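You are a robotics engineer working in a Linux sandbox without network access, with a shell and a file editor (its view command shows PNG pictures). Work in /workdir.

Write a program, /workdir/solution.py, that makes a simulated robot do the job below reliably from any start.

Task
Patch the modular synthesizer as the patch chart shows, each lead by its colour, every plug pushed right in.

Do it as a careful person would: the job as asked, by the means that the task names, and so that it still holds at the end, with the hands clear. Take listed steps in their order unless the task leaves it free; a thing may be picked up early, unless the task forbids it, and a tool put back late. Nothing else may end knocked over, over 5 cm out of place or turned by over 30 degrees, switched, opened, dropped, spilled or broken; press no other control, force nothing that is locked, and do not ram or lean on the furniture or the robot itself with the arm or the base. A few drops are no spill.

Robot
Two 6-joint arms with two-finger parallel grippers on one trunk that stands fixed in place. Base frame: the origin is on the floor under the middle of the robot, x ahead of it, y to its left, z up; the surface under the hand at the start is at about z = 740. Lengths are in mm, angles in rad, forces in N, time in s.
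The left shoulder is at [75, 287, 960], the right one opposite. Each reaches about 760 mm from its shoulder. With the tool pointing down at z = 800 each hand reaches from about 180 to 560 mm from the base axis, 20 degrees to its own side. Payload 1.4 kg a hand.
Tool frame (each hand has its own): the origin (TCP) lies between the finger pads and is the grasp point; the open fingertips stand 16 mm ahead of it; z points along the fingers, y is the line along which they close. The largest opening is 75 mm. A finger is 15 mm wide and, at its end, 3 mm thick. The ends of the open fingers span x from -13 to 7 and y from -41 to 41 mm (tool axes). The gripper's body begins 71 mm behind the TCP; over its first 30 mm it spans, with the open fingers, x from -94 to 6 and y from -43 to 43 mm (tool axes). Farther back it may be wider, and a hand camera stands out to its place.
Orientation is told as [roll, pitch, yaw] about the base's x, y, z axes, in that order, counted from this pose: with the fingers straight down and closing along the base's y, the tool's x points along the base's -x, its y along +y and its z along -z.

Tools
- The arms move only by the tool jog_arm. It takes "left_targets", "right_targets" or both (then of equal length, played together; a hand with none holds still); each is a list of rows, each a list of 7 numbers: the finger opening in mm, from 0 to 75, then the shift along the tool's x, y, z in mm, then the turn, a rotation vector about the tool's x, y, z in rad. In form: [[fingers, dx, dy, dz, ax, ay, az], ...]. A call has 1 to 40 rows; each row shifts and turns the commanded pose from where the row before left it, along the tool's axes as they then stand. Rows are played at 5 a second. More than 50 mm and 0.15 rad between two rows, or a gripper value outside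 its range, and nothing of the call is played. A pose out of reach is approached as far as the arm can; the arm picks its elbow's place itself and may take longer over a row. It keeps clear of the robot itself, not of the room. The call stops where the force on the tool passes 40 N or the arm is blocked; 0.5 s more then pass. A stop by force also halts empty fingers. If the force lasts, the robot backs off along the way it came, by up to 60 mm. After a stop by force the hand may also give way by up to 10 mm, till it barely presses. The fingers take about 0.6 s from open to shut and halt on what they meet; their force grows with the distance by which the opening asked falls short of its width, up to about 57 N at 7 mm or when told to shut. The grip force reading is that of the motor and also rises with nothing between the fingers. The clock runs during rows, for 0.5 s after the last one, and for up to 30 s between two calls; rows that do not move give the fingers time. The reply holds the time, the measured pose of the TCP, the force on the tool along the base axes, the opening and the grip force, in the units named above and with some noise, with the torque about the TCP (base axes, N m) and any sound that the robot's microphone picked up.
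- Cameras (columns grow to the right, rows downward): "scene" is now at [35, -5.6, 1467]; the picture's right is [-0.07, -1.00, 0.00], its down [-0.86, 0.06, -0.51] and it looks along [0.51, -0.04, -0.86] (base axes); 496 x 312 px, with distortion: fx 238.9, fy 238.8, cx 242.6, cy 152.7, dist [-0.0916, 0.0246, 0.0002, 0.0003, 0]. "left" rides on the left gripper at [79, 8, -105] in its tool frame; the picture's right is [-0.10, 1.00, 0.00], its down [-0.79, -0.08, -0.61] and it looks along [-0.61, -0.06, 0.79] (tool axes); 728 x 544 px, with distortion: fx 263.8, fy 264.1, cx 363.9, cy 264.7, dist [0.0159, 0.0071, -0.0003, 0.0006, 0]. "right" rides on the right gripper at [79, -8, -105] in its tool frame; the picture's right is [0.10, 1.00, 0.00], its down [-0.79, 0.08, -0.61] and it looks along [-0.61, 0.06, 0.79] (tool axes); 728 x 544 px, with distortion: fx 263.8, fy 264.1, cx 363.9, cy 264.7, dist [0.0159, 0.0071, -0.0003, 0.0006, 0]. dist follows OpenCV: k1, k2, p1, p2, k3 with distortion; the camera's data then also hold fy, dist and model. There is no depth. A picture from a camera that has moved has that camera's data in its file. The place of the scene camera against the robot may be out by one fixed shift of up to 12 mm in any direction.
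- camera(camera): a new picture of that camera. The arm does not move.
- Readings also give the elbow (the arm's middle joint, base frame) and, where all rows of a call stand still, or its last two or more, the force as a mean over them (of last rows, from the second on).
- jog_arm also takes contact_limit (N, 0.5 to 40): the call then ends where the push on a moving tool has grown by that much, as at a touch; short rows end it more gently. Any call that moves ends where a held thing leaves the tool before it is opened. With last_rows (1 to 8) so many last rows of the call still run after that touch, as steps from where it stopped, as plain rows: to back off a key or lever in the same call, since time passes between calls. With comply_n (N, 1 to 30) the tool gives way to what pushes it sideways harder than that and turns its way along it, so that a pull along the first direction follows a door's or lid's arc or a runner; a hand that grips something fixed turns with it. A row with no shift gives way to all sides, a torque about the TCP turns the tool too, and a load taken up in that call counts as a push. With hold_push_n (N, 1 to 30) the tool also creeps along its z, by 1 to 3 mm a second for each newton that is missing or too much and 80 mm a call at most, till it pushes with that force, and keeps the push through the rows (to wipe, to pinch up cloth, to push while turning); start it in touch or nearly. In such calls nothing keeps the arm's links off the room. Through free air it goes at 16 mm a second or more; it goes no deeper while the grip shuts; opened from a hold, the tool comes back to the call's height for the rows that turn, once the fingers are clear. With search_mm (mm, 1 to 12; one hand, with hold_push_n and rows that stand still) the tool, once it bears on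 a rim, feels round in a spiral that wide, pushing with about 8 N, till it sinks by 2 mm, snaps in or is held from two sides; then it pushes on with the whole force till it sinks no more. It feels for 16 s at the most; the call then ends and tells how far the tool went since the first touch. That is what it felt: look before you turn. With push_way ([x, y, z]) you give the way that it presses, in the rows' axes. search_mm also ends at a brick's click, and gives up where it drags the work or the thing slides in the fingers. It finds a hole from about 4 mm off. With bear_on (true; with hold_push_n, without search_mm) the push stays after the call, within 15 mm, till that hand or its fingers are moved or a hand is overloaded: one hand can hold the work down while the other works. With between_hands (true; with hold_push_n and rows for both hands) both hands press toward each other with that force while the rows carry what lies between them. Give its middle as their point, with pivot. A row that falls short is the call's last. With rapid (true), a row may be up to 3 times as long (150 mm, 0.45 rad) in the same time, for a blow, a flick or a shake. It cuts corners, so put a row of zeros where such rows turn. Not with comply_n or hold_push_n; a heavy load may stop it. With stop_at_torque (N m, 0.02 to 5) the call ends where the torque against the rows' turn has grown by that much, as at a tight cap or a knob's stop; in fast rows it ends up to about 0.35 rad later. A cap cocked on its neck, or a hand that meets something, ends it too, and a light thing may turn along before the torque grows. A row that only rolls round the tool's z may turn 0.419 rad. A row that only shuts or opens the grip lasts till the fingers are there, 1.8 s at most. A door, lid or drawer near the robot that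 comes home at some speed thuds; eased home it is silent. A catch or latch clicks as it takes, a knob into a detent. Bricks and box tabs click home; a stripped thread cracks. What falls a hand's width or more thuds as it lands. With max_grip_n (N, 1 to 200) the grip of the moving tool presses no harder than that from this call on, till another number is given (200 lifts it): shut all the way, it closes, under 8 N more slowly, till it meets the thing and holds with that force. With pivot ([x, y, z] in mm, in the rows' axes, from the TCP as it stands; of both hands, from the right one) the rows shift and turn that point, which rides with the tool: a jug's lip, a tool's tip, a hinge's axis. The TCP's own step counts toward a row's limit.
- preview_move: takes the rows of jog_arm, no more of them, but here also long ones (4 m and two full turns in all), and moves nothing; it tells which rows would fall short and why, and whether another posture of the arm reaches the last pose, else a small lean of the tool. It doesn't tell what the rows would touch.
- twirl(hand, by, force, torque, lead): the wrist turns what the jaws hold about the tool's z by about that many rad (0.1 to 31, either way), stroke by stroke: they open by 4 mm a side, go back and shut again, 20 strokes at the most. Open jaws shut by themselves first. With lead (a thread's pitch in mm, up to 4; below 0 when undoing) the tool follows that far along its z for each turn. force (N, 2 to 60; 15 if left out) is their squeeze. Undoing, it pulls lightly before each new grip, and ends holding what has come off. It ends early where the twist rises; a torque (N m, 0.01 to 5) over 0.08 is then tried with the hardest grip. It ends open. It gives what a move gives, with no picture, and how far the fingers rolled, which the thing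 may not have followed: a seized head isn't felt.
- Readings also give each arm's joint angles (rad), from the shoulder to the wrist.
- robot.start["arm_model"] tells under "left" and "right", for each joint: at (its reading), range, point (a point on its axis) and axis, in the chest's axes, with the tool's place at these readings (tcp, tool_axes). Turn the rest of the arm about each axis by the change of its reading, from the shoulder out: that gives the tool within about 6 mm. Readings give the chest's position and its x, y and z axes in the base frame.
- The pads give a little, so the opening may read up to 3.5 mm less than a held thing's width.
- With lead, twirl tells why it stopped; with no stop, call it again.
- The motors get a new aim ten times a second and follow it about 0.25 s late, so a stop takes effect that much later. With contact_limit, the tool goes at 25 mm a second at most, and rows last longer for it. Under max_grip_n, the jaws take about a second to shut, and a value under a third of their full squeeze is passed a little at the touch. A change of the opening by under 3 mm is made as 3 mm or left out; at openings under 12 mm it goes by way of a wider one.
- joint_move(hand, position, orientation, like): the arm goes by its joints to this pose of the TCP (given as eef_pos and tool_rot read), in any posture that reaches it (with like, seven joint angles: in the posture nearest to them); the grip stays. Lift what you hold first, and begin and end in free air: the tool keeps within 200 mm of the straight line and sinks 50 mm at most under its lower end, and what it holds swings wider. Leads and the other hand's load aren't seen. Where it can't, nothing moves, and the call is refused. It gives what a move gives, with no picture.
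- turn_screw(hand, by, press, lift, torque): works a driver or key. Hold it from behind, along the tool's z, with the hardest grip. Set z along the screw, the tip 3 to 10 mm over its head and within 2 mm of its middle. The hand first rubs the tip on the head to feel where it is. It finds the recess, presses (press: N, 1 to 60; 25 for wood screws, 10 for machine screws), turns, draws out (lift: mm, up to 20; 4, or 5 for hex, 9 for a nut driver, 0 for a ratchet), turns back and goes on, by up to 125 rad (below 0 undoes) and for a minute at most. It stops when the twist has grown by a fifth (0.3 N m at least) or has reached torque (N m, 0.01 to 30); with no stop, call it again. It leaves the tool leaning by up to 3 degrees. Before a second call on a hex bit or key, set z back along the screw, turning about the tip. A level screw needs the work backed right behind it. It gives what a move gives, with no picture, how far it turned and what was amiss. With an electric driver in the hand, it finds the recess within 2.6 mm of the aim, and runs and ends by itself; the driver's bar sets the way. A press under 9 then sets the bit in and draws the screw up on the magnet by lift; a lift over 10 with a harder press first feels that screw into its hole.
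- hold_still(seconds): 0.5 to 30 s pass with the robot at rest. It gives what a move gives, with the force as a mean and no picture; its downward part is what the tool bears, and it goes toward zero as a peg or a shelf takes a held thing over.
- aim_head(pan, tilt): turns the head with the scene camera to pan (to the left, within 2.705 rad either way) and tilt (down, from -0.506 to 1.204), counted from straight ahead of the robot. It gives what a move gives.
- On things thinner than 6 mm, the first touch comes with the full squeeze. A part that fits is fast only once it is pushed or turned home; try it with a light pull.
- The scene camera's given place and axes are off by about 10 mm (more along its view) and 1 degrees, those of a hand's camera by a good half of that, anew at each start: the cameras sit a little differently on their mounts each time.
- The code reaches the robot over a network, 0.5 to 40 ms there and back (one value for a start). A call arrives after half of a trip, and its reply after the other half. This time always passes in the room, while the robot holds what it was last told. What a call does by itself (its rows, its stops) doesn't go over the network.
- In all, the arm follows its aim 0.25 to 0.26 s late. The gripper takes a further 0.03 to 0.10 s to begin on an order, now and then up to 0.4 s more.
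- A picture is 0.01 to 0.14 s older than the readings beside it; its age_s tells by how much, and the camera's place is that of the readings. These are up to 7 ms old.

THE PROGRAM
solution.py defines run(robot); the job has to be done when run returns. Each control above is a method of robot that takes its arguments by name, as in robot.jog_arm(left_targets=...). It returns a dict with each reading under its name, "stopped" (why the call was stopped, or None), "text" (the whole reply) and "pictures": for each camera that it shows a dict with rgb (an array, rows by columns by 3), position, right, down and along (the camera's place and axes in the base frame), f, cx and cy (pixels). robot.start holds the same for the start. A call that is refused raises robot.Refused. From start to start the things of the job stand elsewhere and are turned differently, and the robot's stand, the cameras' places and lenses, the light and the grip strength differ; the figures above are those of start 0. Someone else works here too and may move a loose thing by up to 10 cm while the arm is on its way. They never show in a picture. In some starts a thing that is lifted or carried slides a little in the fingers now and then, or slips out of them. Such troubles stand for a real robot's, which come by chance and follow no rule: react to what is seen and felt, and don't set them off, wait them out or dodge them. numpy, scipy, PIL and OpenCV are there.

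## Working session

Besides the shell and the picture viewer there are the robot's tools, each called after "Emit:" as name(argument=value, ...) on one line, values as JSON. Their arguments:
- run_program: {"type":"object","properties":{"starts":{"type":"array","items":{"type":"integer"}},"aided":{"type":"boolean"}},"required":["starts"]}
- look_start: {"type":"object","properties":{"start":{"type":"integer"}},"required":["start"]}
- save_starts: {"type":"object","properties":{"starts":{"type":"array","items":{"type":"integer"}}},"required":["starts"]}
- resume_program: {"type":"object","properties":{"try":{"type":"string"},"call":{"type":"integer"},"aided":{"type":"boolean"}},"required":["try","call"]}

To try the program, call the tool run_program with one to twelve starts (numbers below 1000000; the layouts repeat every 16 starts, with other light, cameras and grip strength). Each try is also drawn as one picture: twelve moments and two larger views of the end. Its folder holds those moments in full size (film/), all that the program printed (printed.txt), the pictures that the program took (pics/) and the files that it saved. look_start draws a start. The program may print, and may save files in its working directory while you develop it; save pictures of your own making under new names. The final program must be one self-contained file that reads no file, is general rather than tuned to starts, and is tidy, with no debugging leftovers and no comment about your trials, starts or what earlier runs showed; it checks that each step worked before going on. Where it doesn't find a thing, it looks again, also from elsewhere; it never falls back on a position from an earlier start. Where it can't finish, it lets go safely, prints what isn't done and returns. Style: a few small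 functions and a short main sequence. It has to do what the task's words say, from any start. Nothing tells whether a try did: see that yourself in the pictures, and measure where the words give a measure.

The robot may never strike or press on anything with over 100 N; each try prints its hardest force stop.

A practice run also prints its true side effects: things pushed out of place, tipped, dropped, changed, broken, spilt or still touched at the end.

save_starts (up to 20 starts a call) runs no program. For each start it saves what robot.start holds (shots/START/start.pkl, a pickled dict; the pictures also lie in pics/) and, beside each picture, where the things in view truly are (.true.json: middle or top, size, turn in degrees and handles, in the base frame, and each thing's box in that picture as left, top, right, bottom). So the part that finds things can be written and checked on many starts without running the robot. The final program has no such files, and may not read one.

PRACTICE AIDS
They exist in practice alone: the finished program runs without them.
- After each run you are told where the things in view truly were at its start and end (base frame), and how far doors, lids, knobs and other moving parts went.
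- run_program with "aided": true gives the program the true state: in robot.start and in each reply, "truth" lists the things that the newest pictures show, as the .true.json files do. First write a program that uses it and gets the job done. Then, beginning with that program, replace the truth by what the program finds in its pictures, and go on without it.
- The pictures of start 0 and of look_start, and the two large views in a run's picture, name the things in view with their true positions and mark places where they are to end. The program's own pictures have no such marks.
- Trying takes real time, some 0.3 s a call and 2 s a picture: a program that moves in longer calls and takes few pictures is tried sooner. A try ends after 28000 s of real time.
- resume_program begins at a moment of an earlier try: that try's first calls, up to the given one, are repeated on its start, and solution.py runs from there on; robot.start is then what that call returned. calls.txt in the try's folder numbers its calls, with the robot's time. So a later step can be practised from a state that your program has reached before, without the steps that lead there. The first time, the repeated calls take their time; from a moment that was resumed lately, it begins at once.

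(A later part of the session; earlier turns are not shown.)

```bash
cd /workdir && cat src/e_arm.py src/f_bench.py
```

```text
# ---------------------------------------------------------------- the arms

GAZE = np.array([-0.26, 0, 0.97])    # from a hand's camera to the clear middle of its view, in the tool's frame


class Arm:
    """One arm. From its camera's pictures of the panel it learns its own errors: the offsets of its six joints,
    the turn and shift of its camera on the mount, and the turn and shift of the panel."""
    DOUBT = np.diag(np.r_[0.015, 0.02, 0.025, 0.04, 0.04, 0.04, [0.012] * 3, [4] * 3, 0.03, 15, 15, 4] ** 2)
    SLIDE = np.diag(np.r_[[0] * 12, 0.06, 15, 15, 0] ** 2)    # the added doubt when the synthesizer has slid
    WOBBLE = np.diag(np.repeat([0.004, 0.8], 3) ** 2)         # what the errors don't explain of the camera's pose
    FRICTION = np.array([3, 13, 7, 7, 4, 4]) / 1000           # how far the joints trail their aim, rad
    STIFFNESS = np.array([80, 80, 80, 10, 10, 10]) * 1000     # N mm / rad
    PARKED = np.array([0.9, -0.25, 1.9, 1.2, np.pi / 2, 0])

    def __init__(self, robot, hand):
        self.robot, self.hand, self.side = robot, hand, 1 if hand == 'left' else -1
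        self.linkage, self.other = Linkage(self.side), None
        self.parked = self.PARKED * [self.side, 1, 1, 1, 1, 1]
        self.read(robot.start)
        self.aim, self.gap, self.held = self.joints, 75, None
        self.given_mount = inv(tool_reading(self.reply, hand)) @ camera_pose(self.reply['pictures'][hand])
        self.given_panel = pose(np.eye(3), PANEL_HEIGHT * UP)
        self.errors, self.cov, self.sag = np.zeros(16), self.DOUBT, np.zeros(6)

    def read(self, reply):
        self.reply, self.joints = reply, self.linkage.ik(tool_reading(reply, self.hand))

    def panel(self, errors=None):
        errors = self.errors if errors is None else errors
        return self.given_panel @ pose(rot(errors[12] * UP), errors[13:])

    def mount(self, errors=None):
        errors = self.errors if errors is None else errors
        return self.given_mount @ pose(rot(errors[6:9]), errors[9:12])

    def tool(self, joints=None, errors=None):
        errors = self.errors if errors is None else errors
        return inv(self.panel(errors)) @ self.linkage.fk((self.joints if joints is None else joints) + errors[:6])

    def camera(self, errors):
        return self.tool(None, errors) @ self.mount(errors)

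    def solve(self, T):
        return self.linkage.ik(self.panel() @ T) - self.errors[:6]

    def slack(self, T):
        return self.linkage.slack(self.solve(T))

    def at(self, point=HOLD):
        return apply(self.tool(), point)

    def shoulder(self):
        return apply(inv(self.panel()), self.linkage.foot)

    def outward(self, places):
        """The headings from the shoulder to these places."""
        way = places - self.shoulder()
        return np.degrees(np.arctan2(way[..., 1], way[..., 0]))

    def width(self):
        return self.reply[self.hand + '_finger_gap']

    def holds(self):
        return self.gap == 0 and 7.5 < self.width() < 12

    def stays(self):
        """Where the joints are while the other arm works."""
        return self.joints if self.holds() else self.parked

    def learn(self, camera, noise):
        """A Kalman step with this measured pose of the camera."""
        errors = self.errors
        for _ in range(3):
            off = between(self.camera(errors), camera)
            slopes = np.stack([off - between(self.camera(errors + d), camera) for d in 1e-5 * np.eye(16)], 1) / 1e-5
            gain = self.cov @ slopes.T @ inv(slopes @ self.cov @ slopes.T + noise)
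            errors = self.errors + gain @ (off + slopes @ (errors - self.errors))
        self.errors, self.cov = errors, self.cov - gain @ slopes @ self.cov

    def look(self):
        """A view from the hand's camera, placed by the panel where that shows. It also notices if the panel has slid."""
        picture = self.robot.camera(camera=self.hand)['pictures'][self.hand]
        self.joints = self.linkage.ik(camera_pose(picture) @ inv(self.given_mount))
        view, before = View(picture, self.camera(self.errors)), self.panel()
        view.free *= cv2.erode(view.cover(apply(self.tool(), gripper_blocks(self.width())[:10])), None)
        slopes = np.stack([between(view.T, self.camera(self.errors + d)) for d in 1e-5 * np.eye(16)], 1) / 1e-5
        for slid, limit in ((False, 14), (True, 40), (False, 40)):
            cov = self.cov + self.SLIDE * (1 if slid else 0.001)
            doubt = slopes @ cov @ slopes.T + self.WOBBLE
            fit = fit_camera(view, 3 * doubt + np.diag(np.diag(doubt)) * (not slid), 0.65 if slid else 0.42)
            off = fit and between(view.T, fit[0])
            if fit: view.off, view.chi, view.slid = off, off @ inv(doubt + fit[1]) @ off, slid
            view.placed = bool(fit) and off @ inv(doubt + fit[1]) @ off < limit
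            if view.placed:
                view.T, self.cov = fit[0], cov
                self.learn(view.T, fit[1] + self.WOBBLE)
                if slid:
                    self.other.given_panel = self.panel() @ inv(before) @ self.other.given_panel
                    self.other.cov = self.other.cov + 0.03 * self.SLIDE
                break
        return view

    def rows(self, path):
        poses = self.linkage.fk(np.vstack([self.aim, path]))
        steps = inv(poses[:-1]) @ poses[1:]
        return np.c_[np.full(len(path), self.gap), steps[:, :3, 3], rotvec(steps[:, :3, :3])]

    def grip(self, gap):
        self.gap = gap
        return play({self: [self.aim] * 5})

    def line(self, goal):
        """Poses on the way to the goal: the grip goes straight while the joints turn the tool evenly."""
        turns = self.tool(np.linspace(self.joints, self.solve(goal), 25))[:, :3, :3]
        return pose(turns, np.linspace(self.at(), apply(goal, HOLD), 25), HOLD)

    def route(self, goal, boxes, room, others):
        """Joint angles on a way to the goal, with such detours back, sideways and up as keep the strain low."""
        steps = grid(range(13), range(3), range(-1, 3), range(7)).astype(int)
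        poses = shifted(self.line(goal)[2 * steps[:, 0]], steps[:, 1:] * [-55, 55 * self.side, 30] @ self.panel()[:3, :3])
        way, strain = self.solve(poses), self.strain(poses, self.gap, boxes, others, room)
        lengths = (1 + cdist(way * Linkage.LEVERS, way * Linkage.LEVERS)) * (cdist(steps, steps, 'chebyshev') == 1)
        start, end = np.flatnonzero(~steps[:, 1:].any(1))[[0, -1]]
        after = dijkstra(lengths * (1 + strain + strain[:, None]), indices=end, return_predecessors=True)[1]
        path = [after[start]]
        while path[-1] != end:
            path.append(after[path[-1]])
        return way[path] + self.sag

    def nudge(self, goal, pace=5):
        """A straight move with allowance for the joints' friction."""
        ahead = self.sag + self.FRICTION * np.clip((self.solve(goal) - self.joints) / 0.006, -1, 1)
        return sweep({self: self.solve(self.line(goal)[4::5]) + ahead}, pace)

    def settle(self, goal, point, tolerance):
        """Bring the tool's `point` to within the tolerance of its place at the goal, in free air."""
        for _ in range(3):
            if np.linalg.norm((apply(goal, point) - self.at(point)) / tolerance) < 1:
                break
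            before = self.joints
            self.nudge(goal)
            lag, moved = self.aim - self.joints, self.joints - before
            self.sag = self.sag + 0.5 * (np.abs(moved) > 0.003) * (lag - self.FRICTION * np.sign(moved) - self.sag)
            self.sag = np.clip(self.sag, lag - 1.2 * self.FRICTION, lag + 1.2 * self.FRICTION).clip(-0.03, 0.03)

    def press(self, poses, point, forces):
        """Follow the poses, a row to each, while the tool's `point` bears on what it touches with these forces."""
        way = self.solve(poses)
        ahead = self.sag + 0.7 * self.FRICTION * np.clip(np.diff(way, axis=0, prepend=way[:1]) / 0.002, -1, 1)
        return play({self: way + ahead + forces @ self.panel()[:3, :3].T @ self.linkage.slopes(way[0], point) / self.STIFFNESS})

    def room(self, poses, others=None):
        """The arm's room at these poses, with the other arm at these joint angles or else parked."""
        return self.linkage.room(self.solve(poses), self.other.linkage.balls(self.other.parked if others is None else others))

    def strain(self, poses, gap, boxes, others=None, room=9):
        """How much the poses lack of comfortable reach and room; about 10 where either is used up."""
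        lack = 1000 * np.maximum(0.1 - self.slack(poses), 0) ** 2 + np.maximum(18 - self.room(poses, others), 0) ** 2 / 25
        lack[lack < 80] += 16 * np.maximum(1 - clearance(poses[lack < 80], gap, boxes) / room, 0) ** 2
        return lack

    def aloft(self, place, pin=(0, 0, 0), others=None):
        """An easy pose with the grip at this place in the air and the held plug's pin as near as can be to that way."""
        turn, lean, roll = grid((-15, 0, 15, 30, 45), range(20, 91, 10), range(-105, 106, 15)).T
        R = leaning(self.outward(place) - self.side * turn, lean) @ euler('Z', np.radians(roll))
        poses = pose(R, place, HOLD)
        cost = np.abs(turn) / 20 + np.abs(lean - 40) / 40 + np.abs(roll) / 60 + 2 * (self.side * roll < 0)
        return poses[np.argmin(cost - 12 * R @ self.held.axis @ pin + self.strain(poses, 10, FIXTURES[:2], others))]

    def viewpoint(self, target, boxes, unlike, turn=0, slant=25, far=280, roll=0):
        """The tool pose that shows the target above the fingertips, from elsewhere than the views that it is to be
        `unlike`, and as near as can be to the wished turn from the arm's own direction (toward its other side),
        slant from straight down, distance and roll of the camera."""
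        change = grid(range(-60, 61, 15), range(-30, 31, 10), range(-40, 121, 40))
        turns, slants, fars = (change + [turn, slant, far]).T
        R = leaning(self.outward(target) - self.side * turns, slants - 15) @ rot(np.radians(roll) * GAZE)
        poses = pose(R, target, self.mount()[:3, 3] + np.outer(fars, GAZE))
        room = np.minimum(clearance(poses, 75, boxes), 30 + self.room(poses, self.other.stays()))
        cost = np.abs(change) @ [1.5, 1.5, 0.3] + 1000 * (self.slack(poses) < 0.05) + 100 * np.maximum(45 - room, 0)
        for view in unlike:
            cost += 300 * np.maximum(0.6 - np.linalg.norm(R @ GAZE - unit(target - view.T[:3, 3]), axis=1), 0)
        return poses[np.argmin(cost)]


def play(paths):
    """Send the arms' aims along paths of joint angles, a row to each unless it is too far. True if nothing stopped them."""
    steps = np.stack([arm.rows(path)[:, 1:].reshape(-1, 2, 3) for arm, path in paths.items()])
    parts = (np.linalg.norm(steps, axis=3) / (46, 0.138)).max((0, 2)).astype(int) + 1
    paths = {arm: np.concatenate([np.linspace(a, b, n + 1)[1:] for a, b, n in zip([arm.aim, *path], path, parts)])
             for arm, path in paths.items()}
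    mover = next(iter(paths))
    for rows in np.array_split(np.arange(parts.sum()), parts.sum() // 40 + 1):
        reply = mover.robot.jog_arm(**{arm.hand + '_targets': arm.rows(path[rows]).tolist() for arm, path in paths.items()})
        stopped = reply['stopped'] or 'out of reach' in reply['text']
        for arm in (mover, mover.other):
            arm.read(reply)
        for arm, path in paths.items():
            arm.aim = arm.joints if stopped else path[rows[-1]]
        if stopped:
            return False
    return True


def sweep(corners, pace):
    """Play paths through these joint angles at about `pace` mm a row, easing in and out, unless a wrist would flip over."""
    if any(np.abs(np.diff(way, axis=0)).max(initial=0) > 0.9 for way in corners.values()):
        note('FLIP')
        return False
    corners = {arm: np.vstack([arm.aim, np.clip(way, Linkage.LOW - 0.04, Linkage.HIGH + 0.04)]) for arm, way in corners.items()}
    lengths = {arm: np.r_[0, np.cumsum(np.linalg.norm(np.diff(way, axis=0) * Linkage.LEVERS, axis=1))] + 1e-9
               for arm, way in corners.items()}
    t = np.linspace(0, 1, int(1.3 * max(length[-1] for length in lengths.values()) / pace) + 3)[1:]
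    share = 0.5 * t + 0.5 * t * t * (3 - 2 * t)
    return play({arm: np.stack([np.interp(share * lengths[arm][-1], lengths[arm], angles) for angles in way.T], 1)
                 for arm, way in corners.items()})


# ---------------------------------------------------------------- looking around

def seated(jack):
    return Plug(JACKS[jack] + SLEEVE * UP, -UP)


def standing(sights, jack):
    """By how much the plug in this jack stands proud; None if no sight shows a plug there."""
    plug = seated(jack).refit(sights, (0.1, 1.5, 4, 0.002, 0.03), 0)
    off = plug.middle - seated(jack).middle
    note('standing?', jack, off, plug.scores)
    return off[2] if plug.scores.max() > 0.5 and np.hypot(*off[:2]) < 3.5 and off[2] > -4 else None


class Bench:
    """The two arms and those of them that aren't parked; the jacks that hold a plug, with its colour; the latest views
    of the table; and the places where a plug couldn't be taken."""
    CALIBRATION = [(40, 0, 30, 300, 0), (80, 30, 35, 260, 0), (-40, 10, 60, 260, 0), (120, -20, 50, 220, 0),
                   (80, 0, 15, 250, 60), (80, 0, 15, 250, -60)]

    def __init__(self, robot):
        self.robot, self.plugged, self.proud, self.views, self.misses, self.out = robot, {}, {}, [], [], set()
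        self.arms = left, right = Arm(robot, 'left'), Arm(robot, 'right')
        left.other, right.other, self.home = right, left, None

    def boxes(self, cords=False, also=()):
        """The obstacles, `also` plugs in these jacks; with `cords`, the room that the loops over the panel take up."""
        low, high = ((-20, -50, 0), (120, 50, 100)) if cords else ((-7, -7, 0), (7, 7, 45))
        return FIXTURES + [(JACKS[jack] + low, JACKS[jack] + high) for jack in (*self.plugged, *also)]

    def jacks_of(self, colour):
        return [jack for jack in self.plugged if self.plugged[jack] == colour]

    def check(self, views, jacks):
        """Note which of the plugs in these jacks stand proud, and forget those whose jack shows empty."""
        views = [view for view in views if view.placed]
        empty = [tuple(jack) for view in views for jack in hole_centres(view, view.T)[0]]
        for jack in jacks if views else ():
            proud = standing(sights_of(views, self.plugged[jack]), jack)
            if proud is not None:
                self.proud[jack] = max(self.proud[jack], proud)
            elif tuple(JACKS[jack]) in empty:
                note('EMPTY', jack)
                del self.plugged[jack]

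    def park(self, arm):
        if arm in self.out:
            arm.gap = 75
            sweep({arm: arm.route(arm.tool(arm.parked), self.boxes(True), 40, arm.other.joints)}, 60)
            self.out.remove(arm)

    def go(self, arm, goal, room=40, pace=60, cords=False, avoid=()):
        """Bring the hand to the goal. The other one makes way, unless it holds a plug."""
        if not arm.other.holds():
            self.park(arm.other)
        self.out.add(arm)
        return sweep({arm: arm.route(goal, [*self.boxes(cords), *avoid], room, arm.other.joints)}, pace)

    def go_both(self, goals):
        """Move both hands at once. True if both still hold their plugs."""
        sweep({arm: arm.route(goal, self.boxes(), 30, None) for arm, goal in goals.items()}, 40)
        return all(arm.holds() for arm in self.arms)

    def view(self, arm, target, *how, avoid=(), unlike=()):
        arm.gap = 75
        self.go(arm, arm.viewpoint(np.array(target, float), [*self.boxes(True), *avoid], unlike, *how), cords=True, avoid=avoid)
        return arm.look()

    def calibrate(self):
        """Find the panel with the head's camera and let each arm learn its errors from it. True if that worked."""
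        for arm in self.arms:
            sweep({arm: [arm.parked]}, 60)
        for pan in (0, 0.5, -0.5):
            self.robot.aim_head(pan=pan, tilt=0.95)
            picture = self.robot.camera(camera='scene')['pictures']['scene']
            fit, panel = find_panel(View(picture, camera_pose(picture)))
            for arm in self.arms:
                arm.given_panel, arm.errors, arm.cov = panel, np.zeros(16), Arm.DOUBT
            if fit > 0.6 and all(sum(self.view(arm, (-20, y * arm.side, 0), *how).placed for y, *how in self.CALIBRATION) >= 4
                                 for arm in self.arms):
                self.home = self.arms[0].panel()
                return True
            for arm in self.arms:
                self.park(arm)
        return False

    def slid(self, points):
        """Where the points are in the frame that the panel had at first."""
        return apply(inv(self.home) @ self.arms[0].panel(), points)

    def site(self):
        """The place in front of the synthesizer that both hands reach best, and the way to the robot's left."""
        places, shoulders = grid([-150], range(-160, 161, 10), [0]), np.array([arm.shoulder() for arm in self.arms]) * [1, 1, 0]
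        reach = np.linalg.norm(places[:, None] - shoulders, axis=2)
        return places[np.argmin(np.abs(reach - 440).max(1))], unit(shoulders[0] - shoulders[1])

    def nearest(self, place, bias=0):
        """The arm on this place's side; one that is out counts as nearer by `bias`."""
        aside = apply(self.arms[0].panel(), np.array(place, float))[1]
        return max(self.arms, key=lambda arm: arm.side * aside + bias * (arm in self.out))

    def survey(self, x, y, turn=0, slant=30, far=310, unlike=()):
        view = self.view(self.nearest((x, y, 0), 240), (x, y, TABLE / 2), turn, slant, far, unlike=unlike)
        self.views = self.views[-3:] + [view]
        return view

    def loose(self, sights):
        """The plugs that the sights show on the table or on the synthesizer."""
        def allowed(points):
            missed = np.linalg.norm(points[..., None, :] - np.reshape(self.misses, (-1, 3)), axis=-1) < 15
            return (missed.sum(-1) < 2) & (self.slid(points)[..., 0] < np.where(points[..., 2] < TABLE + 15, 195, 80))

        return find_plugs(sights, (-340, -440, TABLE + RADIUS), (240, 340, 40), allowed)

    def search(self, colour):
        """Look at place after place till a loose plug of this colour shows well, also at a second look."""
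        places = [(-150, 0), (-110, -220), (-130, 210), (130, -60), (60, -260), (110, 180), (-20, 0), (-250, -100), (-250, 130)]
        for place in sorted(places, key=lambda place: colour != 'blue' or place != (130, -60)):
            sights = sights_of([self.survey(*place)], colour)
            plugs = self.loose(sights)
            note('found', *plugs)
            for plug in plugs[:1]:
                sights += sights_of([self.survey(*plug.middle[:2], 25, 20, 240, self.views[-1:])], colour)
                plugs = [plug for plug in self.loose(sights) if plug.scores[-1] > 0.55 and plug.score() > 0.65]
                note('again', *plugs)
                if plugs:
                    return plugs, sights
        return [], []

    def clutter(self, points):
        """How much lies on the table at these points, from 0 to 1."""
        amounts = np.zeros(points.shape[:-1])
        for view in self.views:
            odd = np.linalg.norm((view.tint - np.float32([0.27, -0.4])) / np.float32([0.25, 0.4]), axis=-1) > 1
            seen = view.read(view.layers((2 * np.float32(odd) - 1) * view.free), points)
            amounts = np.where(seen != 0, seen, amounts)
        return (amounts + 1) / 2
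```

```bash
cd /workdir && cat src/g_moves.py; cat dev/x2.py dev/dbg.py dev/n.sh dev/w.py dev/h.py
```

```text
# ---------------------------------------------------------------- choosing poses

PITCH = 60    # degrees between the fingers and a plug that is held for plugging in
READY = Plug(HOLD, np.array([np.sin(np.radians(PITCH)), 0, np.cos(np.radians(PITCH))]))
HANG = np.array([60, 0, 430])    # where a hand lets a lead hang, from the place that both hands reach best

# Grasps as pitch, roll about the plug and skew against it: for a plug on the table, for any other, for plugging in.
FROM_ABOVE = grid(range(40, 141, 5), range(-18, 19, 6), grid((0, 180), range(-36, 37, 12)).sum(1))
FROM_ANYWHERE = grid(range(45, 136, 15), range(-180, 180, 15), grid((0, 180), (-24, 0, 24)).sum(1))
FOR_PLUGGING = grid([PITCH], range(-180, 180, 6), [0])


def hand_axes(held):
    """In the tool's frame: the way the fingers point across the held plug, the way they close, the plug's axis."""
    ahead = unit(UP - held.axis[2] * held.axis)
    return ahead, np.cross(held.axis, ahead), held.axis


def overhang(held):
    """How far the fingertips reach along the held plug beyond its sleeve's middle."""
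    return ([6, 0, 16] - held.middle) @ held.axis


def misfit(held):
    """How far a grip is from the best one for plugging in; above 1 it won't do."""
    pitch, depth = np.degrees(np.arctan2(held.axis[0], held.axis[2])), (HOLD - held.middle) @ hand_axes(held)[0]
    return max(abs(pitch - 58) / 11, abs(depth - 4) / 7, abs(overhang(held) - 6) / 9)


def backed(T, mm):
    return T @ pose(np.eye(3), -mm * UP)


def grasp_pose(plug, pitch, roll=0, skew=0):
    turn = euler('ZXY', np.radians(roll), np.radians(skew), -np.radians(pitch))
    return pose(plug_frame(plug.axis) @ turn, plug.along(-BEHIND), HOLD)


def rate_grasps(bench, arm, plug, angles, others):
    """The cost and the strain of these grasps, with the other arm at these joint angles."""
    pitch, roll, skew = angles.T
    poses, around = grasp_pose(plug, pitch, roll, skew), (28, bench.boxes(plug.middle[2] > 60), others)
    cost = 15 * np.sin(np.radians(skew)) ** 2 + np.abs(pitch - 90) / 25 + 3 * (skew > 90) + 20 * max(0.8 - plug.score(), 0)
    cost += np.square(arm.solve(poses)[:, 4:] - [np.pi / 2, 0]) @ [4, 0.4]
    if plug.lies():
        beside = plug.along(np.arange(-16, 9, 4))[:, None] + np.outer([-15, -12, -9, 9, 12, 15], plug_frame(plug.axis)[:, 1])
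        cost += (roll / 9) ** 2 + 20 * bench.clutter(beside).mean() - 7 * ((pitch == PITCH) & (skew == 0))
    strain = arm.strain(poses, *around)
    strain[strain < 30] += arm.strain(backed(poses[strain < 30], 45), *around) / 2
    return cost + strain, strain


def choose_grasp(bench, plugs):
    """The strain, the arm, the plug and the angles of the best grasp of a loose plug."""
    options = []
    for arm, plug in itertools.product(bench.arms, plugs):
        angles = FROM_ABOVE if plug.lies() else FROM_ANYWHERE
        cost, strain = rate_grasps(bench, arm, plug, angles, None)
        options.append((cost.min() + (arm not in bench.out), strain[cost.argmin()], arm, plug, angles[cost.argmin()]))
    return min(options, key=lambda option: option[0])[1:]


def choose_offer(bench, arm, plug):
    """The pose in which the other hand had best offer its hanging plug (None: as it is), and the grasp's angles.
    The cord above a slanting plug bends upward, and the hand that comes from that side would push it away."""
    upper, options = arm.other, []
    in_the_way = 70 * (1 - plug.axis[2] ** 2) * np.cos(np.radians(FOR_PLUGGING[:, 1]) / 2) ** 4
    for turn in (None, 0, 25, -25, 50, -50, 80, -80):
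        move = np.eye(4) if turn is None else pose(rot(np.radians(turn) * UP), bench.site()[0] + HANG - (30, 0, 280), plug.middle)
        offer = move @ upper.tool()
        cost = rate_grasps(bench, arm, plug.moved(move), FOR_PLUGGING, upper.solve(offer))[0] + in_the_way
        extra = 0 if turn is None else 5 + upper.strain(offer[None], 10, FIXTURES)[0]
        options.append((cost.min() + extra, None if turn is None else offer, FOR_PLUGGING[cost.argmin()]))
    note('offers', np.array([option[0] for option in options]))
    return min(options, key=lambda option: option[0])[1:]


def seating(arm, held, jack, boxes):
    """The best tool pose that stands the held plug's tip on the jack, and its strain."""
    ahead, across, axis = hand_axes(held)
    poses = pose(euler('Z', np.radians(np.arange(-120, 121, 6))) @ [ahead, -across, -axis], JACKS[jack], held.along(PIN))
    strain = arm.strain(shifted(poses, (SLEEVE - PIN) * UP), 22, boxes) + 5 * (arm.solve(poses)[:, 4] - np.pi / 2) ** 2
    return poses[np.argmin(strain)], strain.min()


def choose_jacks(bench, colour):
    """The hands with their jacks, in the order of plugging in. A hand that reaches neither jack gets a spare one."""
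    options = []
    for (first, second), (jack, mate) in itertools.product(itertools.permutations(bench.arms), itertools.permutations(CHART[colour])):
        begin = seating(first, READY, jack, bench.boxes())[1]
        for other in set(range(len(JACKS))) - {jack, *bench.plugged}:
            cost = begin + 2 * (first.side * (JACKS[jack][1] - JACKS[other][1]) < 0)
            if other != mate:
                cost += 12 + max(np.linalg.norm(JACKS[other] - JACKS[jack]) - 170, 0) + 3 * (JACKS[other][0] > -20)
            options.append((cost, first, jack, second, other))
    best = (np.inf,)
    for cost, first, jack, second, other in sorted(options, key=lambda option: option[0]):
        if cost < best[0]:
            cost += seating(second, READY, other, bench.boxes(also=[jack]))[1]
            best = min(best, (cost, (first, jack), (second, other)), key=lambda option: option[0])
    note('plan', best[0], [(arm.hand, jack) for arm, jack in best[1:]])
    return best[1:]


def way_in(arm, goal):
    """A pose in front of the goal from which the hand passes under the loops."""
    ahead = unit(goal[:3, 2] * [1, 1, 0])
    poses = shifted(goal, np.outer([-120, -95, -70, -40], ahead) + np.outer([35, 45, 55, 60], UP))
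    return poses[np.argmax(np.minimum(np.minimum(arm.slack(poses), arm.room(poses) / 100 - 0.1), 0))]


def waiting(bench, arm, goal):
    """A pose beside the other hand's goal, clear of that hand but near enough to leave the lead slack."""
    offsets = grid(range(-160, 41, 20), range(-180, 181, 20), (70, 110))
    offsets = offsets[(np.linalg.norm(offsets, axis=1) < 205) & (arm.side * offsets @ bench.site()[1] > 50)]
    places = apply(goal, HOLD) + offsets
    poses = pose(leaning(arm.outward(places), PITCH), places, HOLD)
    room = np.minimum(*(arm.room(poses, arm.other.solve(T)) for T in (goal, way_in(arm.other, goal))))
    return poses[np.argmin(arm.strain(poses, 10, bench.boxes(True)) - np.minimum(room, 50) / 2 + offsets[:, 0] / 40)]


# ---------------------------------------------------------------- getting a lead into the hands

def let_go(arm, gap=30, back=70):
    arm.grip(gap)
    arm.nudge(backed(arm.tool(), back), 12)


def close_on(arm, plug, goal):
    """Bring the open fingers round the plug, a little deeper than the goal, and shut them. True if they have it well;
    else they let go."""
    goal = shifted(goal, (1.5 if plug.lies() else 4.5) * unit(goal[:3, 2] - goal[:3, 2] @ plug.axis * plug.axis))
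    arm.nudge(backed(goal, 26), 10)
    arm.settle(backed(goal, 20), HOLD, (2, 2, 3))
    arm.nudge(goal, 4)
    if plug.middle[2] > 0:
        arm.settle(goal, HOLD, (2.5, 2.5, 2.5))
    held = plug.moved(inv(arm.tool()))
    arm.grip(0)
    note('down', held, 'gap', arm.width())
    arm.held = Plug(held.middle * [1, 0, 1], unit(held.axis * [1, 0, 1]))
    if not arm.holds() or arm.width() < 8.7:
        let_go(arm, 50)
    return arm.holds()


def pick(bench, arm, plug, angles, colour, sights, cord=()):
    """Look at the plug from close by and grip it, keeping off the boxes round its cord if it hangs. True if the fingers have it."""
    note('grasp', arm.hand, plug, angles)
    arm.gap = 75 if cord else 60
    if not bench.go(arm, backed(grasp_pose(plug, *angles), 45), 30, 50, bool(cord), cord):
        return False
    sights = [(view, 0.3 * colours) for view, colours in sights] + sights_of([arm.look()], colour)
    seen = plug_near(plug.middle, sights)
    note('close', seen)
    dev_plug(arm, seen, colour)
    options = grasp_pose(seen, *(angles + grid([0], range(-180, 180, 3), [0])).T)
    goal = options[np.argmax((options * grasp_pose(plug, *angles))[:, :3, :3].sum((1, 2)))]
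    if seen.scores[-1] < 0.45 or seen.axis @ plug.axis < 0.85 or arm.slack(goal) < -0.08:
        return False
    if not cord:
        arm.gap = 24 + 20 * abs(np.sin(np.radians(angles[2]))) if seen.lies() else 36
    return close_on(arm, seen, goal)


def shove(bench, y, way):
    """Slide the synthesizer some 25 mm at this y, toward the robot (way -1) or away from it (1), with shut fingers."""
    spot, along = np.array([-way * 96.0, y, -26]), np.array([way, 0, 0])
    arm = bench.nearest(spot)
    poses = pose(leaning(*grid(arm.outward(spot) + np.arange(-30, 31, 10), range(15, 56, 5)).T), spot, HOLD)
    start = poses[np.argmin(arm.strain(poses, 0, bench.boxes()) + 5 * np.abs(poses[:, :2, 2] - [0.5 + 0.25 * way, 0]).sum(1))]
    arm.gap = 0
    if bench.go(arm, shifted(start, 45 * UP), 30, 50, True) and arm.nudge(start, 8):
        newtons, pulse, gone = 4, np.r_[0.25, 0.5, 0.75, [1] * 4, 0.6, 0.3, 0], 0
        for _ in range(16):
            arm.press(np.array([shifted(start, (gone + 8) * along)] * len(pulse)), HOLD, np.outer(newtons * pulse, along))
            gone, before = (arm.at() - spot) @ along, gone
            note('shoved', newtons, arm.at() - spot)
            newtons += 2 * (gone < before + 3)
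            if gone > 42 or newtons > 22 or arm.at()[2] > -6:
                break
        arm.nudge(pose(start[:3, :3], arm.at() - 12 * along + 40 * UP, HOLD), 10)
    bench.view(arm, (0, y / 3, 0), 0, 30, 300)
    note('slid', bench.slid(grid([0], (-170, 0, 170), [0]))[:, 0])


def set_straight(bench):
    """Slide the synthesizer back if it has got out of its place."""
    ends = grid([0], (-180, 180), [0])
    for _ in range(5):
        off = bench.slid(ends)[:, 0]
        if abs(off.mean()) > 32:
            shove(bench, ends[np.argmax(np.abs(off)), 1], -np.sign(off.mean()))


def pick_loose(bench, colour):
    """Grip a plug of the loose lead, making room for that behind the synthesizer if need be. The hand, or None."""
    for _ in range(6):
        plugs, sights = bench.search(colour)
        if not plugs:
            return None
        strain, arm, plug, angles = choose_grasp(bench, plugs)
        note('strain', strain)
        if strain < 8 or plug.middle[0] < 66 or bench.slid(np.zeros(3))[0] < -45:
            if strain < 60 and pick(bench, arm, plug, angles, colour, sights):
                return arm
            bench.misses.append(plug.middle)
            return None
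        shove(bench, 180 * arm.side, -1)
    return None


def hoist(bench, arm):
    """Raise the gripped plug till its lead hangs free. True if it does. A lead that lies by a corner of the synthesizer
    may be caught round the foot there; it comes out when drawn straight up, with the case lifting a little."""
    spot = arm.at()[:2]
    corner = np.sign(spot) * (68, 195)
    spot = corner + (20, 0) if np.linalg.norm(spot - corner) < 160 else np.clip(spot, (-180, -300), (80, 300))
    arm.nudge(shifted(arm.tool(), 50 * UP), 12)
    if not (arm.holds() and bench.go(arm, arm.aloft(np.r_[spot, 130]), 30, 30)):
        return False
    for height in (330, 375, 420):
        arm.nudge(arm.aloft(np.r_[spot, height]), 14)
        if arm.holds() and arm.at()[2] > height - 20:
            return True
    return False


def round_cord(low, high, radius):
    return [(point - (radius, radius, 35), point + (radius, radius, 35)) for point in np.linspace(low, high, 5)]


def find_hanging(bench, arm, colour):
    """The plug that hangs from the other hand, once it has stopped swinging, or else None; and the sights of it."""
    upper, views = arm.other.held.moved(arm.other.tool()), []
    spot = upper.middle - upper.axis * (45, 45, 0) - 280 * UP
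    bench.robot.hold_still(seconds=8)
    for turn in (35, -5, 15):
        views.append(bench.view(arm, spot, turn, 60, 240, avoid=round_cord(spot, upper.middle, 40), unlike=views))
        if len(views) > 1:
            sights = sights_of(views, colour)
            plugs = find_plugs(sights, spot - (130, 130, 70), spot + 130, lambda points: points[..., 2] > 0)
            note('hanging', *plugs)
            if plugs and plugs[0].score() > (0.62 if len(views) == 2 else 0.5):
                return plugs[0], sights
    return None, []


def take_hanging(bench, arm, colour):
    """Grip the plug that hangs from the other hand, ready for plugging in. True if the fingers have it."""
    upper, site = arm.other, bench.site()[0]
    offer = upper.aloft(site + HANG, UP)
    for attempt in range(7):
        if offer is not None:
            bench.go(upper, offer, 30, 25)
        if not upper.holds():
            break
        plug, sights = find_hanging(bench, arm, colour)
        if plug is None:
            offer = upper.aloft(site + HANG, rot(2.4 * attempt * UP) @ [1, 0, 0])
            continue
        offer, angles = choose_offer(bench, arm, plug)
        if offer is None and pick(bench, arm, plug, angles, colour, sights, round_cord(plug.along(-30), upper.at(), 10)):
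            return True
    return False


def spread(bench, height):
    """Bring the hands side by side in front of the synthesizer, turned toward each other."""
    site, left = bench.site()
    ahead = np.degrees(np.arctan2(-left[0], left[1]))
    return bench.go_both({arm: pose(leaning(ahead - 55 * arm.side, 45), site + 80 * arm.side * left + height * UP, HOLD) for arm in bench.arms})


def swap(bench, arm):
    """The other hand goes up, and this one lets its plug hang from it, with the cord drawn straight."""
    site, left = bench.site()
    top, chord = arm.other.aloft(site + HANG, UP), 160 * arm.side * left - 245 * UP
    if spread(bench, 280) and bench.go_both({arm.other: top, arm: arm.aloft(site + HANG + chord, unit(chord), arm.other.solve(top))}):
        note('release', arm.tool()[:3, :3] @ arm.held.axis @ unit(chord))
        let_go(arm, 60)


def lay_down(bench):
    """Put what the hands hold on the table."""
    for arm in sorted(bench.arms, key=lambda arm: arm.at()[2]):
        if arm.gap == 0 and arm.width() > 1:
            if not arm.other.holds():
                place = np.array([-140, np.clip(arm.at()[1], -150, 150), TABLE + 22])
                bench.go(arm, pose(leaning(arm.outward(place), 35), place, HOLD), 25, 30)
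            let_go(arm, 60)
            bench.park(arm)


# ---------------------------------------------------------------- plugging in

def measure_both(bench, colour):
    """Correct the held plugs' places in the fingers, as far as each camera sees the one in the other hand.
    True if both grips will do for plugging in."""
    if spread(bench, 280) and spread(bench, 140):
< truncated lines 303-317 >
...ew.T @ inv(arm.mount()))
    seen = expected.refit(sights_of([view], colour), (0.05, 1.5, 4, 0.002, 0.06), 0)
    dev_plug(arm, seen, colour)
    return seen.moved(inv(arm.tool()))


def find_hole(arm, goal, tip, start, end):
    """Set the pin down at `start` from the goal and draw it lightly to `end`. True if the hole has caught it."""
    arm.settle(shifted(goal, start + 6 * UP), tip, (1, 1, 3))
    arm.nudge(shifted(goal, start - UP), 2.5)
    arm.press(shifted(goal, [start - UP] * 3), tip, np.outer([2, 4, 4], -UP))
    trail, way = [arm.at(tip)], unit(end - start)
    for stretch in np.linspace(start, end, 13)[1:].reshape(4, 3, 3):
        pull = 3 * unit((apply(goal, tip) + stretch[-1] + 8 * way - trail[-1]) * [1, 1, 0])
        arm.press(shifted(goal, stretch - UP), tip, pull - 4 * UP)
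        trail.append(arm.at(tip))
        sunk = max(point[2] for point in trail) - trail[-1][2]
        if sunk > 1.5 or sunk > 0.7 and len(trail) > 2 and (trail[-1] - trail[-2]) @ way < 1:
            dev_trail(goal, tip, trail)
            return True
    dev_trail(goal, tip, trail)
    return (trail[-1] - trail[-3]) @ way < 2


def push_home(arm, goal, tip):
    """Push the plug down, rocking it a little so that it doesn't jam. True if it has snapped in."""
    ahead, across = unit(goal[:3, 2] * [1, 1, 0]), goal[:3, 1]
    newtons = np.r_[7, 10, np.linspace(12, 23, 16), 19, 15, 11, 7, 3, 1]
    rows = np.arange(len(newtons))
    rocking = np.outer(0.06 * np.sin(rows * np.pi / 3), across) + np.outer(0.035 * np.sin(rows * np.pi / 4.5), ahead)
    turns = rot(rocking * (rows <= 18)[:, None]) @ goal[:3, :3]
    place = arm.at(tip)
    depths = np.linspace(0, place[2] - seated(0).along(PIN)[2], 9)[np.minimum(rows, 8)]
    arm.press(pose(turns, place - np.outer(depths, UP), tip), tip, np.outer(newtons, -UP))
    note('push', dev_rel(arm, goal, tip), 57.3 * between(goal, arm.tool())[:3] @ np.array([ahead, across, UP]).T)
    return 'snap' in arm.reply['text']


def seat(arm, goal, tip):
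    """Push the plug home from where the hole has caught it. Whether it has snapped in; None if it isn't even in the hole."""
    caught = arm.at(tip)
    for _ in range(2):
        if push_home(arm, goal, tip):
            return True
        if arm.at(tip)[2] > -3.5 or np.linalg.norm((arm.at(tip) - caught)[:2]) > 5:
            return None
    return False if arm.at(tip)[2] < -5.5 else None


def withdraw(bench, arm, jack):
    """Let go of the plug in the jack, look at it and back away."""
    way_out = way_in(arm, shifted(arm.tool(), 25 * UP))
    let_go(arm, 22)
    bench.check([arm.look()], [jack])
    arm.nudge(way_out, 20)


def insert(bench, arm, colour, jack):
    """Plug the held plug into the jack and let go of it. True if it then stands there."""
    goal = seating(arm, arm.held, jack, bench.boxes())[0]
    arrived = bench.go(arm, shifted(goal, 16 * UP), 12, 20)
    for side, reach in ((0, 6), (0, 10), (2.5, 10), (-2.5, 10)):
        if not (arrived and arm.holds()):
            break
        held = measure_held(arm, colour)
        (goal, strain), tip = seating(arm, held, jack, bench.boxes()), held.along(PIN)
        note('held', held, 'strain', strain)
        if strain > 25:
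            break
        ahead, across, _ = hand_axes(held) @ goal[:3, :3].T
        if find_hole(arm, goal, tip, side * across - reach * ahead, side * across + reach * ahead):
            snapped = seat(arm, goal, tip)
            if snapped is not None:
                bench.plugged[jack], bench.proud[jack] = colour, 0 if snapped and overhang(held) < 10.5 else 3
                withdraw(bench, arm, jack)
                return jack in bench.plugged
        arm.nudge(pose(goal[:3, :3], apply(goal, tip) + 16 * UP, tip), 8)
    arm.nudge(way_in(arm, goal), 15)
    return False


def plug_in(bench, colour):
    """Plug in both ends of the lead that the hands hold."""
    (first, jack), (second, mate) = choose_jacks(bench, colour)
    goal = seating(first, first.held, jack, bench.boxes())[0]
    if (bench.go_both({first: way_in(first, goal), second: waiting(bench, second, goal)})
            and insert(bench, first, colour, jack) and second.holds()):
        mark(bench, 'second', colour)
        bench.go(second, way_in(second, seating(second, second.held, mate, bench.boxes())[0]), 20, 30)
        insert(bench, second, colour, mate)


def take_standing(bench, jack, next_jack=None):
    """Grip the plug that stands in the jack, with a hand that reaches the next one too. The hand, or None."""
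    boxes = [box for box in bench.boxes() if distance(JACKS[jack] + 20 * UP, [box]) > 0]
    arm = min(bench.arms, key=lambda arm: sum(seating(arm, READY, j, boxes)[1] for j in {jack, next_jack} - {None}))
    goal = shifted(seating(arm, READY, jack, boxes)[0], (SLEEVE - PIN + bench.proud[jack] + BEHIND) * UP)
    arm.gap = 24
    if bench.go(arm, way_in(arm, goal), 30, 50, True) and arm.nudge(backed(goal, 45), 15):
        arm.look()
        if close_on(arm, Plug(seated(jack).along(-bench.proud[jack]), -UP), goal):
            return arm
    return None


def press_home(bench, jack):
    """Grip a plug that may stand proud and push it right in."""
    arm = take_standing(bench, jack)
    if arm:
        push_home(arm, arm.tool(), arm.held.along(PIN))
        bench.proud[jack] = 0
        withdraw(bench, arm, jack)


def pull_out(bench, arm, jack):
    """Draw the gripped plug out of its jack. True if it has come out."""
    start, tip = arm.tool(), arm.held.along(PIN)
    for newtons in (4, 7, 10, 13, 16):
        rocking = rot(np.outer(0.04 * np.sin(np.arange(10) * np.pi / 2.25), start[:3, 1])) @ start[:3, :3]
        arm.press(pose(rocking, apply(start, tip) + 10 * UP, tip), tip, np.outer(newtons * np.r_[0.3, 0.6, [1] * 5, 0.6, 0.3, 0], UP))
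        note('pull', newtons, arm.at(tip) - JACKS[jack])
        if arm.at(tip)[2] > -5:
            del bench.plugged[jack]
            return arm.nudge(shifted(start, 40 * UP), 8) and arm.holds()
    return False


def plug_held(bench, colour):
    """Get the other end of the lead that one hand holds, too, regrip till both grips will do, and plug it in."""
    for _ in range(5):
        free = [arm for arm in bench.arms if not arm.holds()]
        if len(free) == 1 and (bench.jacks_of(colour) or not take_hanging(bench, free[0], colour)) or len(free) == 2:
            return
        mark(bench, 'plug_in', colour)
        if all(arm.holds() and misfit(arm.held) < 1.5 for arm in bench.arms) and measure_both(bench, colour):
            plug_in(bench, colour)
        if all(arm.holds() for arm in bench.arms):
            swap(bench, max(bench.arms, key=lambda arm: misfit(arm.held)))


def patch(bench, colour):
    """One go at getting the lead of this colour into its jacks."""
    mark(bench, 'patch', colour)
    jacks = bench.jacks_of(colour)
    if len(jacks) == 2:
        (wrong,), (right,) = set(jacks) - set(CHART[colour]), set(CHART[colour]) - set(jacks)
        arm = take_standing(bench, wrong, right)
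        if arm and pull_out(bench, arm, wrong):
            insert(bench, arm, colour, right)
    else:
        arm = take_standing(bench, jacks[0]) if jacks else pick_loose(bench, colour)
        if arm and (not jacks or pull_out(bench, arm, jacks[0])) and hoist(bench, arm):
            mark(bench, 'held', colour)
            plug_held(bench, colour)
    lay_down(bench)
    for jack in bench.jacks_of(colour):
        if bench.proud[jack] > 2:
            press_home(bench, jack)
    set_straight(bench)

def run(robot):
    bench = Bench(robot)
    job = open('/workdir/dev/job.txt').read().split()
    if job[0] == 'new':
        bench.calibrate()
    else:
        what = restore(bench, job[0], int(job[1]))
        if what[0] in ('plug_in', 'held'):
            plug_held(bench, what[1]); lay_down(bench)
    for colour in job[2:] or CHART:
        if colour[0] == '-':
            arm = take_standing(bench, int(colour[1:]))
            if arm and pull_out(bench, arm, int(colour[1:])):
                dev_scene(bench, arm); insert(bench, arm, 'red', int(colour[1:]))
            continue
        for _ in range(3):
            if set(bench.jacks_of(colour)) != set(CHART[colour]):
                patch(bench, colour)
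    mark(bench, 'end', bench.plugged)
    for arm in bench.arms:
        bench.park(arm)


# ================= dev only
import pickle, time, sys, os
np.set_printoptions(precision=1, suppress=True, linewidth=170)
LOG, TRUTH, CALLS, STATES = [], {}, [0], {}
def show(x):
    if isinstance(x, Plug): return f'P({x.middle} {np.round(x.axis * 100).astype(int)} {np.round(x.scores * 100).astype(int)})'.replace('  ', ' ')
    return f'{x:.1f}' if isinstance(x, float) else str(x)
OUT = open('notes.txt', 'w')
def note(*a): print(f'[{CALLS[0]} {TRUTH.get("t", 0):.0f}s]', *map(show, a), file=OUT, flush=True)
def mark(bench, *what):
    note('=====', *what[:4])
    STATES[CALLS[0]] = dict(what=what, plugged=dict(bench.plugged), home=bench.home, proud=dict(bench.proud), out=[a.hand for a in bench.out],
        arms=[{k: (v.middle, v.axis) if isinstance(v, Plug) else v for k, v in a.__dict__.items() if k not in ('robot', 'linkage', 'other')} for a in bench.arms])
    for a in STATES[CALLS[0]]['arms']: a['reply'] = {k: v for k, v in a['reply'].items() if k != 'pictures'}
def restore(bench, run, call):
    st = pickle.load(open(f'/workdir/runs/{run}/states.pkl', 'rb'))[call]
    bench.plugged = st['plugged']; bench.home = st['home']; bench.proud = st.get('proud', {}); bench.out = {a for a in bench.arms if a.hand in st['out']}; CALLS[0] = call
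    for a, d in zip(bench.arms, st['arms']): a.__dict__.update(d); a.held = a.held and Plug(*a.held)
    return st['what']
def dev_plug(arm, seen, colour):
    L = [t for t in TRUTH.get('now', []) if t['name'] == colour + ' plug']
    if not L: return
    c = [apply(inv(TRUTH.get('S', arm.panel())), np.array(t['centre'], float)) + [0, 0, 0] - 2.5 * seen.axis for t in L]; i = int(np.argmin([np.linalg.norm(x - seen.middle) for x in c]))
    a = arm.panel()[:3, :3] @ seen.axis
    note('      true', c[i] - seen.middle, 'tilt', L[i]['tilt'], 'est', round(np.degrees(np.arccos(-a[2]))))
def dev_truth(arm, colour=''):
    out = []
    for t in TRUTH.get('now', []):
        c = apply(inv(arm.panel()), np.array(t['centre'])).round().astype(int).tolist()
        if t['name'].startswith(colour) and t['name'].endswith(' plug') and (colour or c[2] > 20): out.append(f"{t['name'][0]}{c}y{t['yaw'] + 90:.0f}t{t['tilt']}")
        if t['name'].startswith('modular'): out.append(f"S{c}y{t['yaw'] + 90:.0f}t{t['tilt']}")
    return ' '.join(out).replace(', ', ' ')
def dev_look(arm): arm.look(); note('   truth', dev_truth(arm))
def dev_scene(bench, arm, colour=''):
    bench.robot.camera(camera='scene'); note('   scene', arm.at(HOLD), np.array(arm.reply[arm.hand + '_wrist_force']), dev_truth(arm, colour))
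def dev_trail(goal, tip, trail):
    f = unit(goal[:3, 2] * [1, 1, 0]); note('  trail', *[np.array([f, np.cross(UP, f), UP]) @ (p - apply(goal, tip)) for p in trail])
def dev_rel(arm, goal, tip):
    f = unit(goal[:3, 2] * [1, 1, 0]); return np.array([f, np.cross(UP, f), UP]) @ (arm.at(tip) - apply(goal, tip))
class Spy:
    def __init__(s, robot): s.r = robot; s.start = robot.start; s.Refused = robot.Refused
    def __getattr__(s, name):
        def call(**k):
            r = getattr(s.r, name)(**k); CALLS[0] += 1; TRUTH['last'] = r
            if 'time_s' in r: TRUTH['t'] = r['time_s']
            if r.get('truth'):
                TRUTH['now'] = r['truth']
                for t in r['truth']:
                    if t['name'].startswith('modular'): TRUTH['S'] = pose(rot(np.radians(t['yaw'] + 90) * UP), np.array(t['centre']) + [0, 0, 20.])
            return r
        return call
_look, _play, _init = Arm.look, play, Arm.__init__
def init(self, robot, hand):
    if 'pictures' not in robot.start or hand not in robot.start['pictures']:
        robot.start = pickle.load(open('/workdir/shots/0/start.pkl', 'rb'))
    _init(self, robot, hand)
def look(self, *a, **k):
    v = _look(self, *a, **k); r = TRUTH['last']; p = r['pictures'][self.hand]
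    LOG.append(dict(hand=self.hand, pic={k: x for k, x in p.items() if k != 'rgb'}, jpg=cv2.imencode('.png', p['rgb'])[1], T=v.T, placed=v.placed, joints=self.joints, errors=self.errors, call=CALLS[0],
                    tool=self.tool(), mount=self.mount(), panel=self.panel(), given_mount=self.given_mount, given_panel=self.given_panel, blocks=apply(self.tool(), gripper_blocks(self.width())), truth=r.get('truth'), gap=self.width()))
    note(f'  look#{len(LOG) - 1} {self.hand[0]}', tuple(int(x) for x in v.fit), *((v.off * np.repeat([57.3, 1], 3), round(v.chi)) if hasattr(v, 'off') else ()), ('SLID' if v.slid else '') if v.placed else 'UNPLACED')
    return v
def play(paths):
    ok = _play(paths); self = next(iter(paths))
    if not ok: note('  STOP', [a.hand[0] for a in paths], [l[:130] for l in self.reply['text'].split('\n') if 'reach' in l or 'stopped' in l], *[(a.joints * 100).round().astype(int) for a in paths])
    if 'heard' in self.reply['text']: note('  ', [l for l in self.reply['text'].split('\n') if 'heard' in l])
    return ok
Arm.look, Arm.__init__ = look, init
_run = run
def run(robot):
    t0 = time.time()
    try: _run(Spy(robot))
    except Exception:
        import traceback; print(''.join(l for l in traceback.format_exc().splitlines(True) if '^' not in l)[-900:])
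    finally:
        pickle.dump(LOG, open('log.pkl', 'wb')); pickle.dump(STATES, open('states.pkl', 'wb')); print('real s', round(time.time() - t0), 'cpu', round(time.process_time()))
#!/bin/bash
# usage: n.sh run [from_call to_call]
awk -v a=${2:-0} -v b=${3:-99999} '{c=substr($1,2)+0} c>=a && c<=b' /workdir/runs/$1/notes.txt | grep -v 'look#.*[0-9] *$' | grep -v 'found$' | sed 's/  */ /g; s/\[ /[/g; s/ \]/]/g' | cut -c1-${W:-170}
# usage: w.py run cols idx... whole pictures (upside-up as taken)
exec(open('/workdir/dev/lib.py').read()); exec(open('/workdir/dev/logs.py').read())
a=sys.argv; L=load(a[1]); ims=[]
for i in a[3:]:
    im=view_of(L[int(i)]).rgb[::-1,::-1].copy(); cv2.putText(im,i,(4,20),0,0.7,(255,255,0),2); ims.append(im)
sheet('a.png',ims,int(a[2]))
# usage: h.py run colour size k idx...  close-ups + colour maps round the lowest true plug of this colour above the table
exec(open('/workdir/dev/lib.py').read()); exec(open('/workdir/dev/logs.py').read())
a=sys.argv; L=load(a[1]); colour=a[2]; size,k=int(a[3]),int(a[4]); A,B=[],[]
for i in a[5:]:
    e=L[int(i)]; P=[(apply(inv(e['panel']),np.array(t['centre'])),t['tilt']) for t in e['truth'] if t['name']==colour+' plug']
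    P=[p for p in P if p[0][2]<250]
    if not P: continue
    c,t=min(P,key=lambda p:p[0][2]); print(i,c,t)
    im=closeup(e,c,[],size,k,1.2)[::-1,::-1].copy(); cv2.putText(im,i,(4,16),0,0.6,(255,255,0),2); A.append(im); B.append(mapup(e,c,colour,size,k)[::-1,::-1])
sheet('a.png',A+B,len(A))
```

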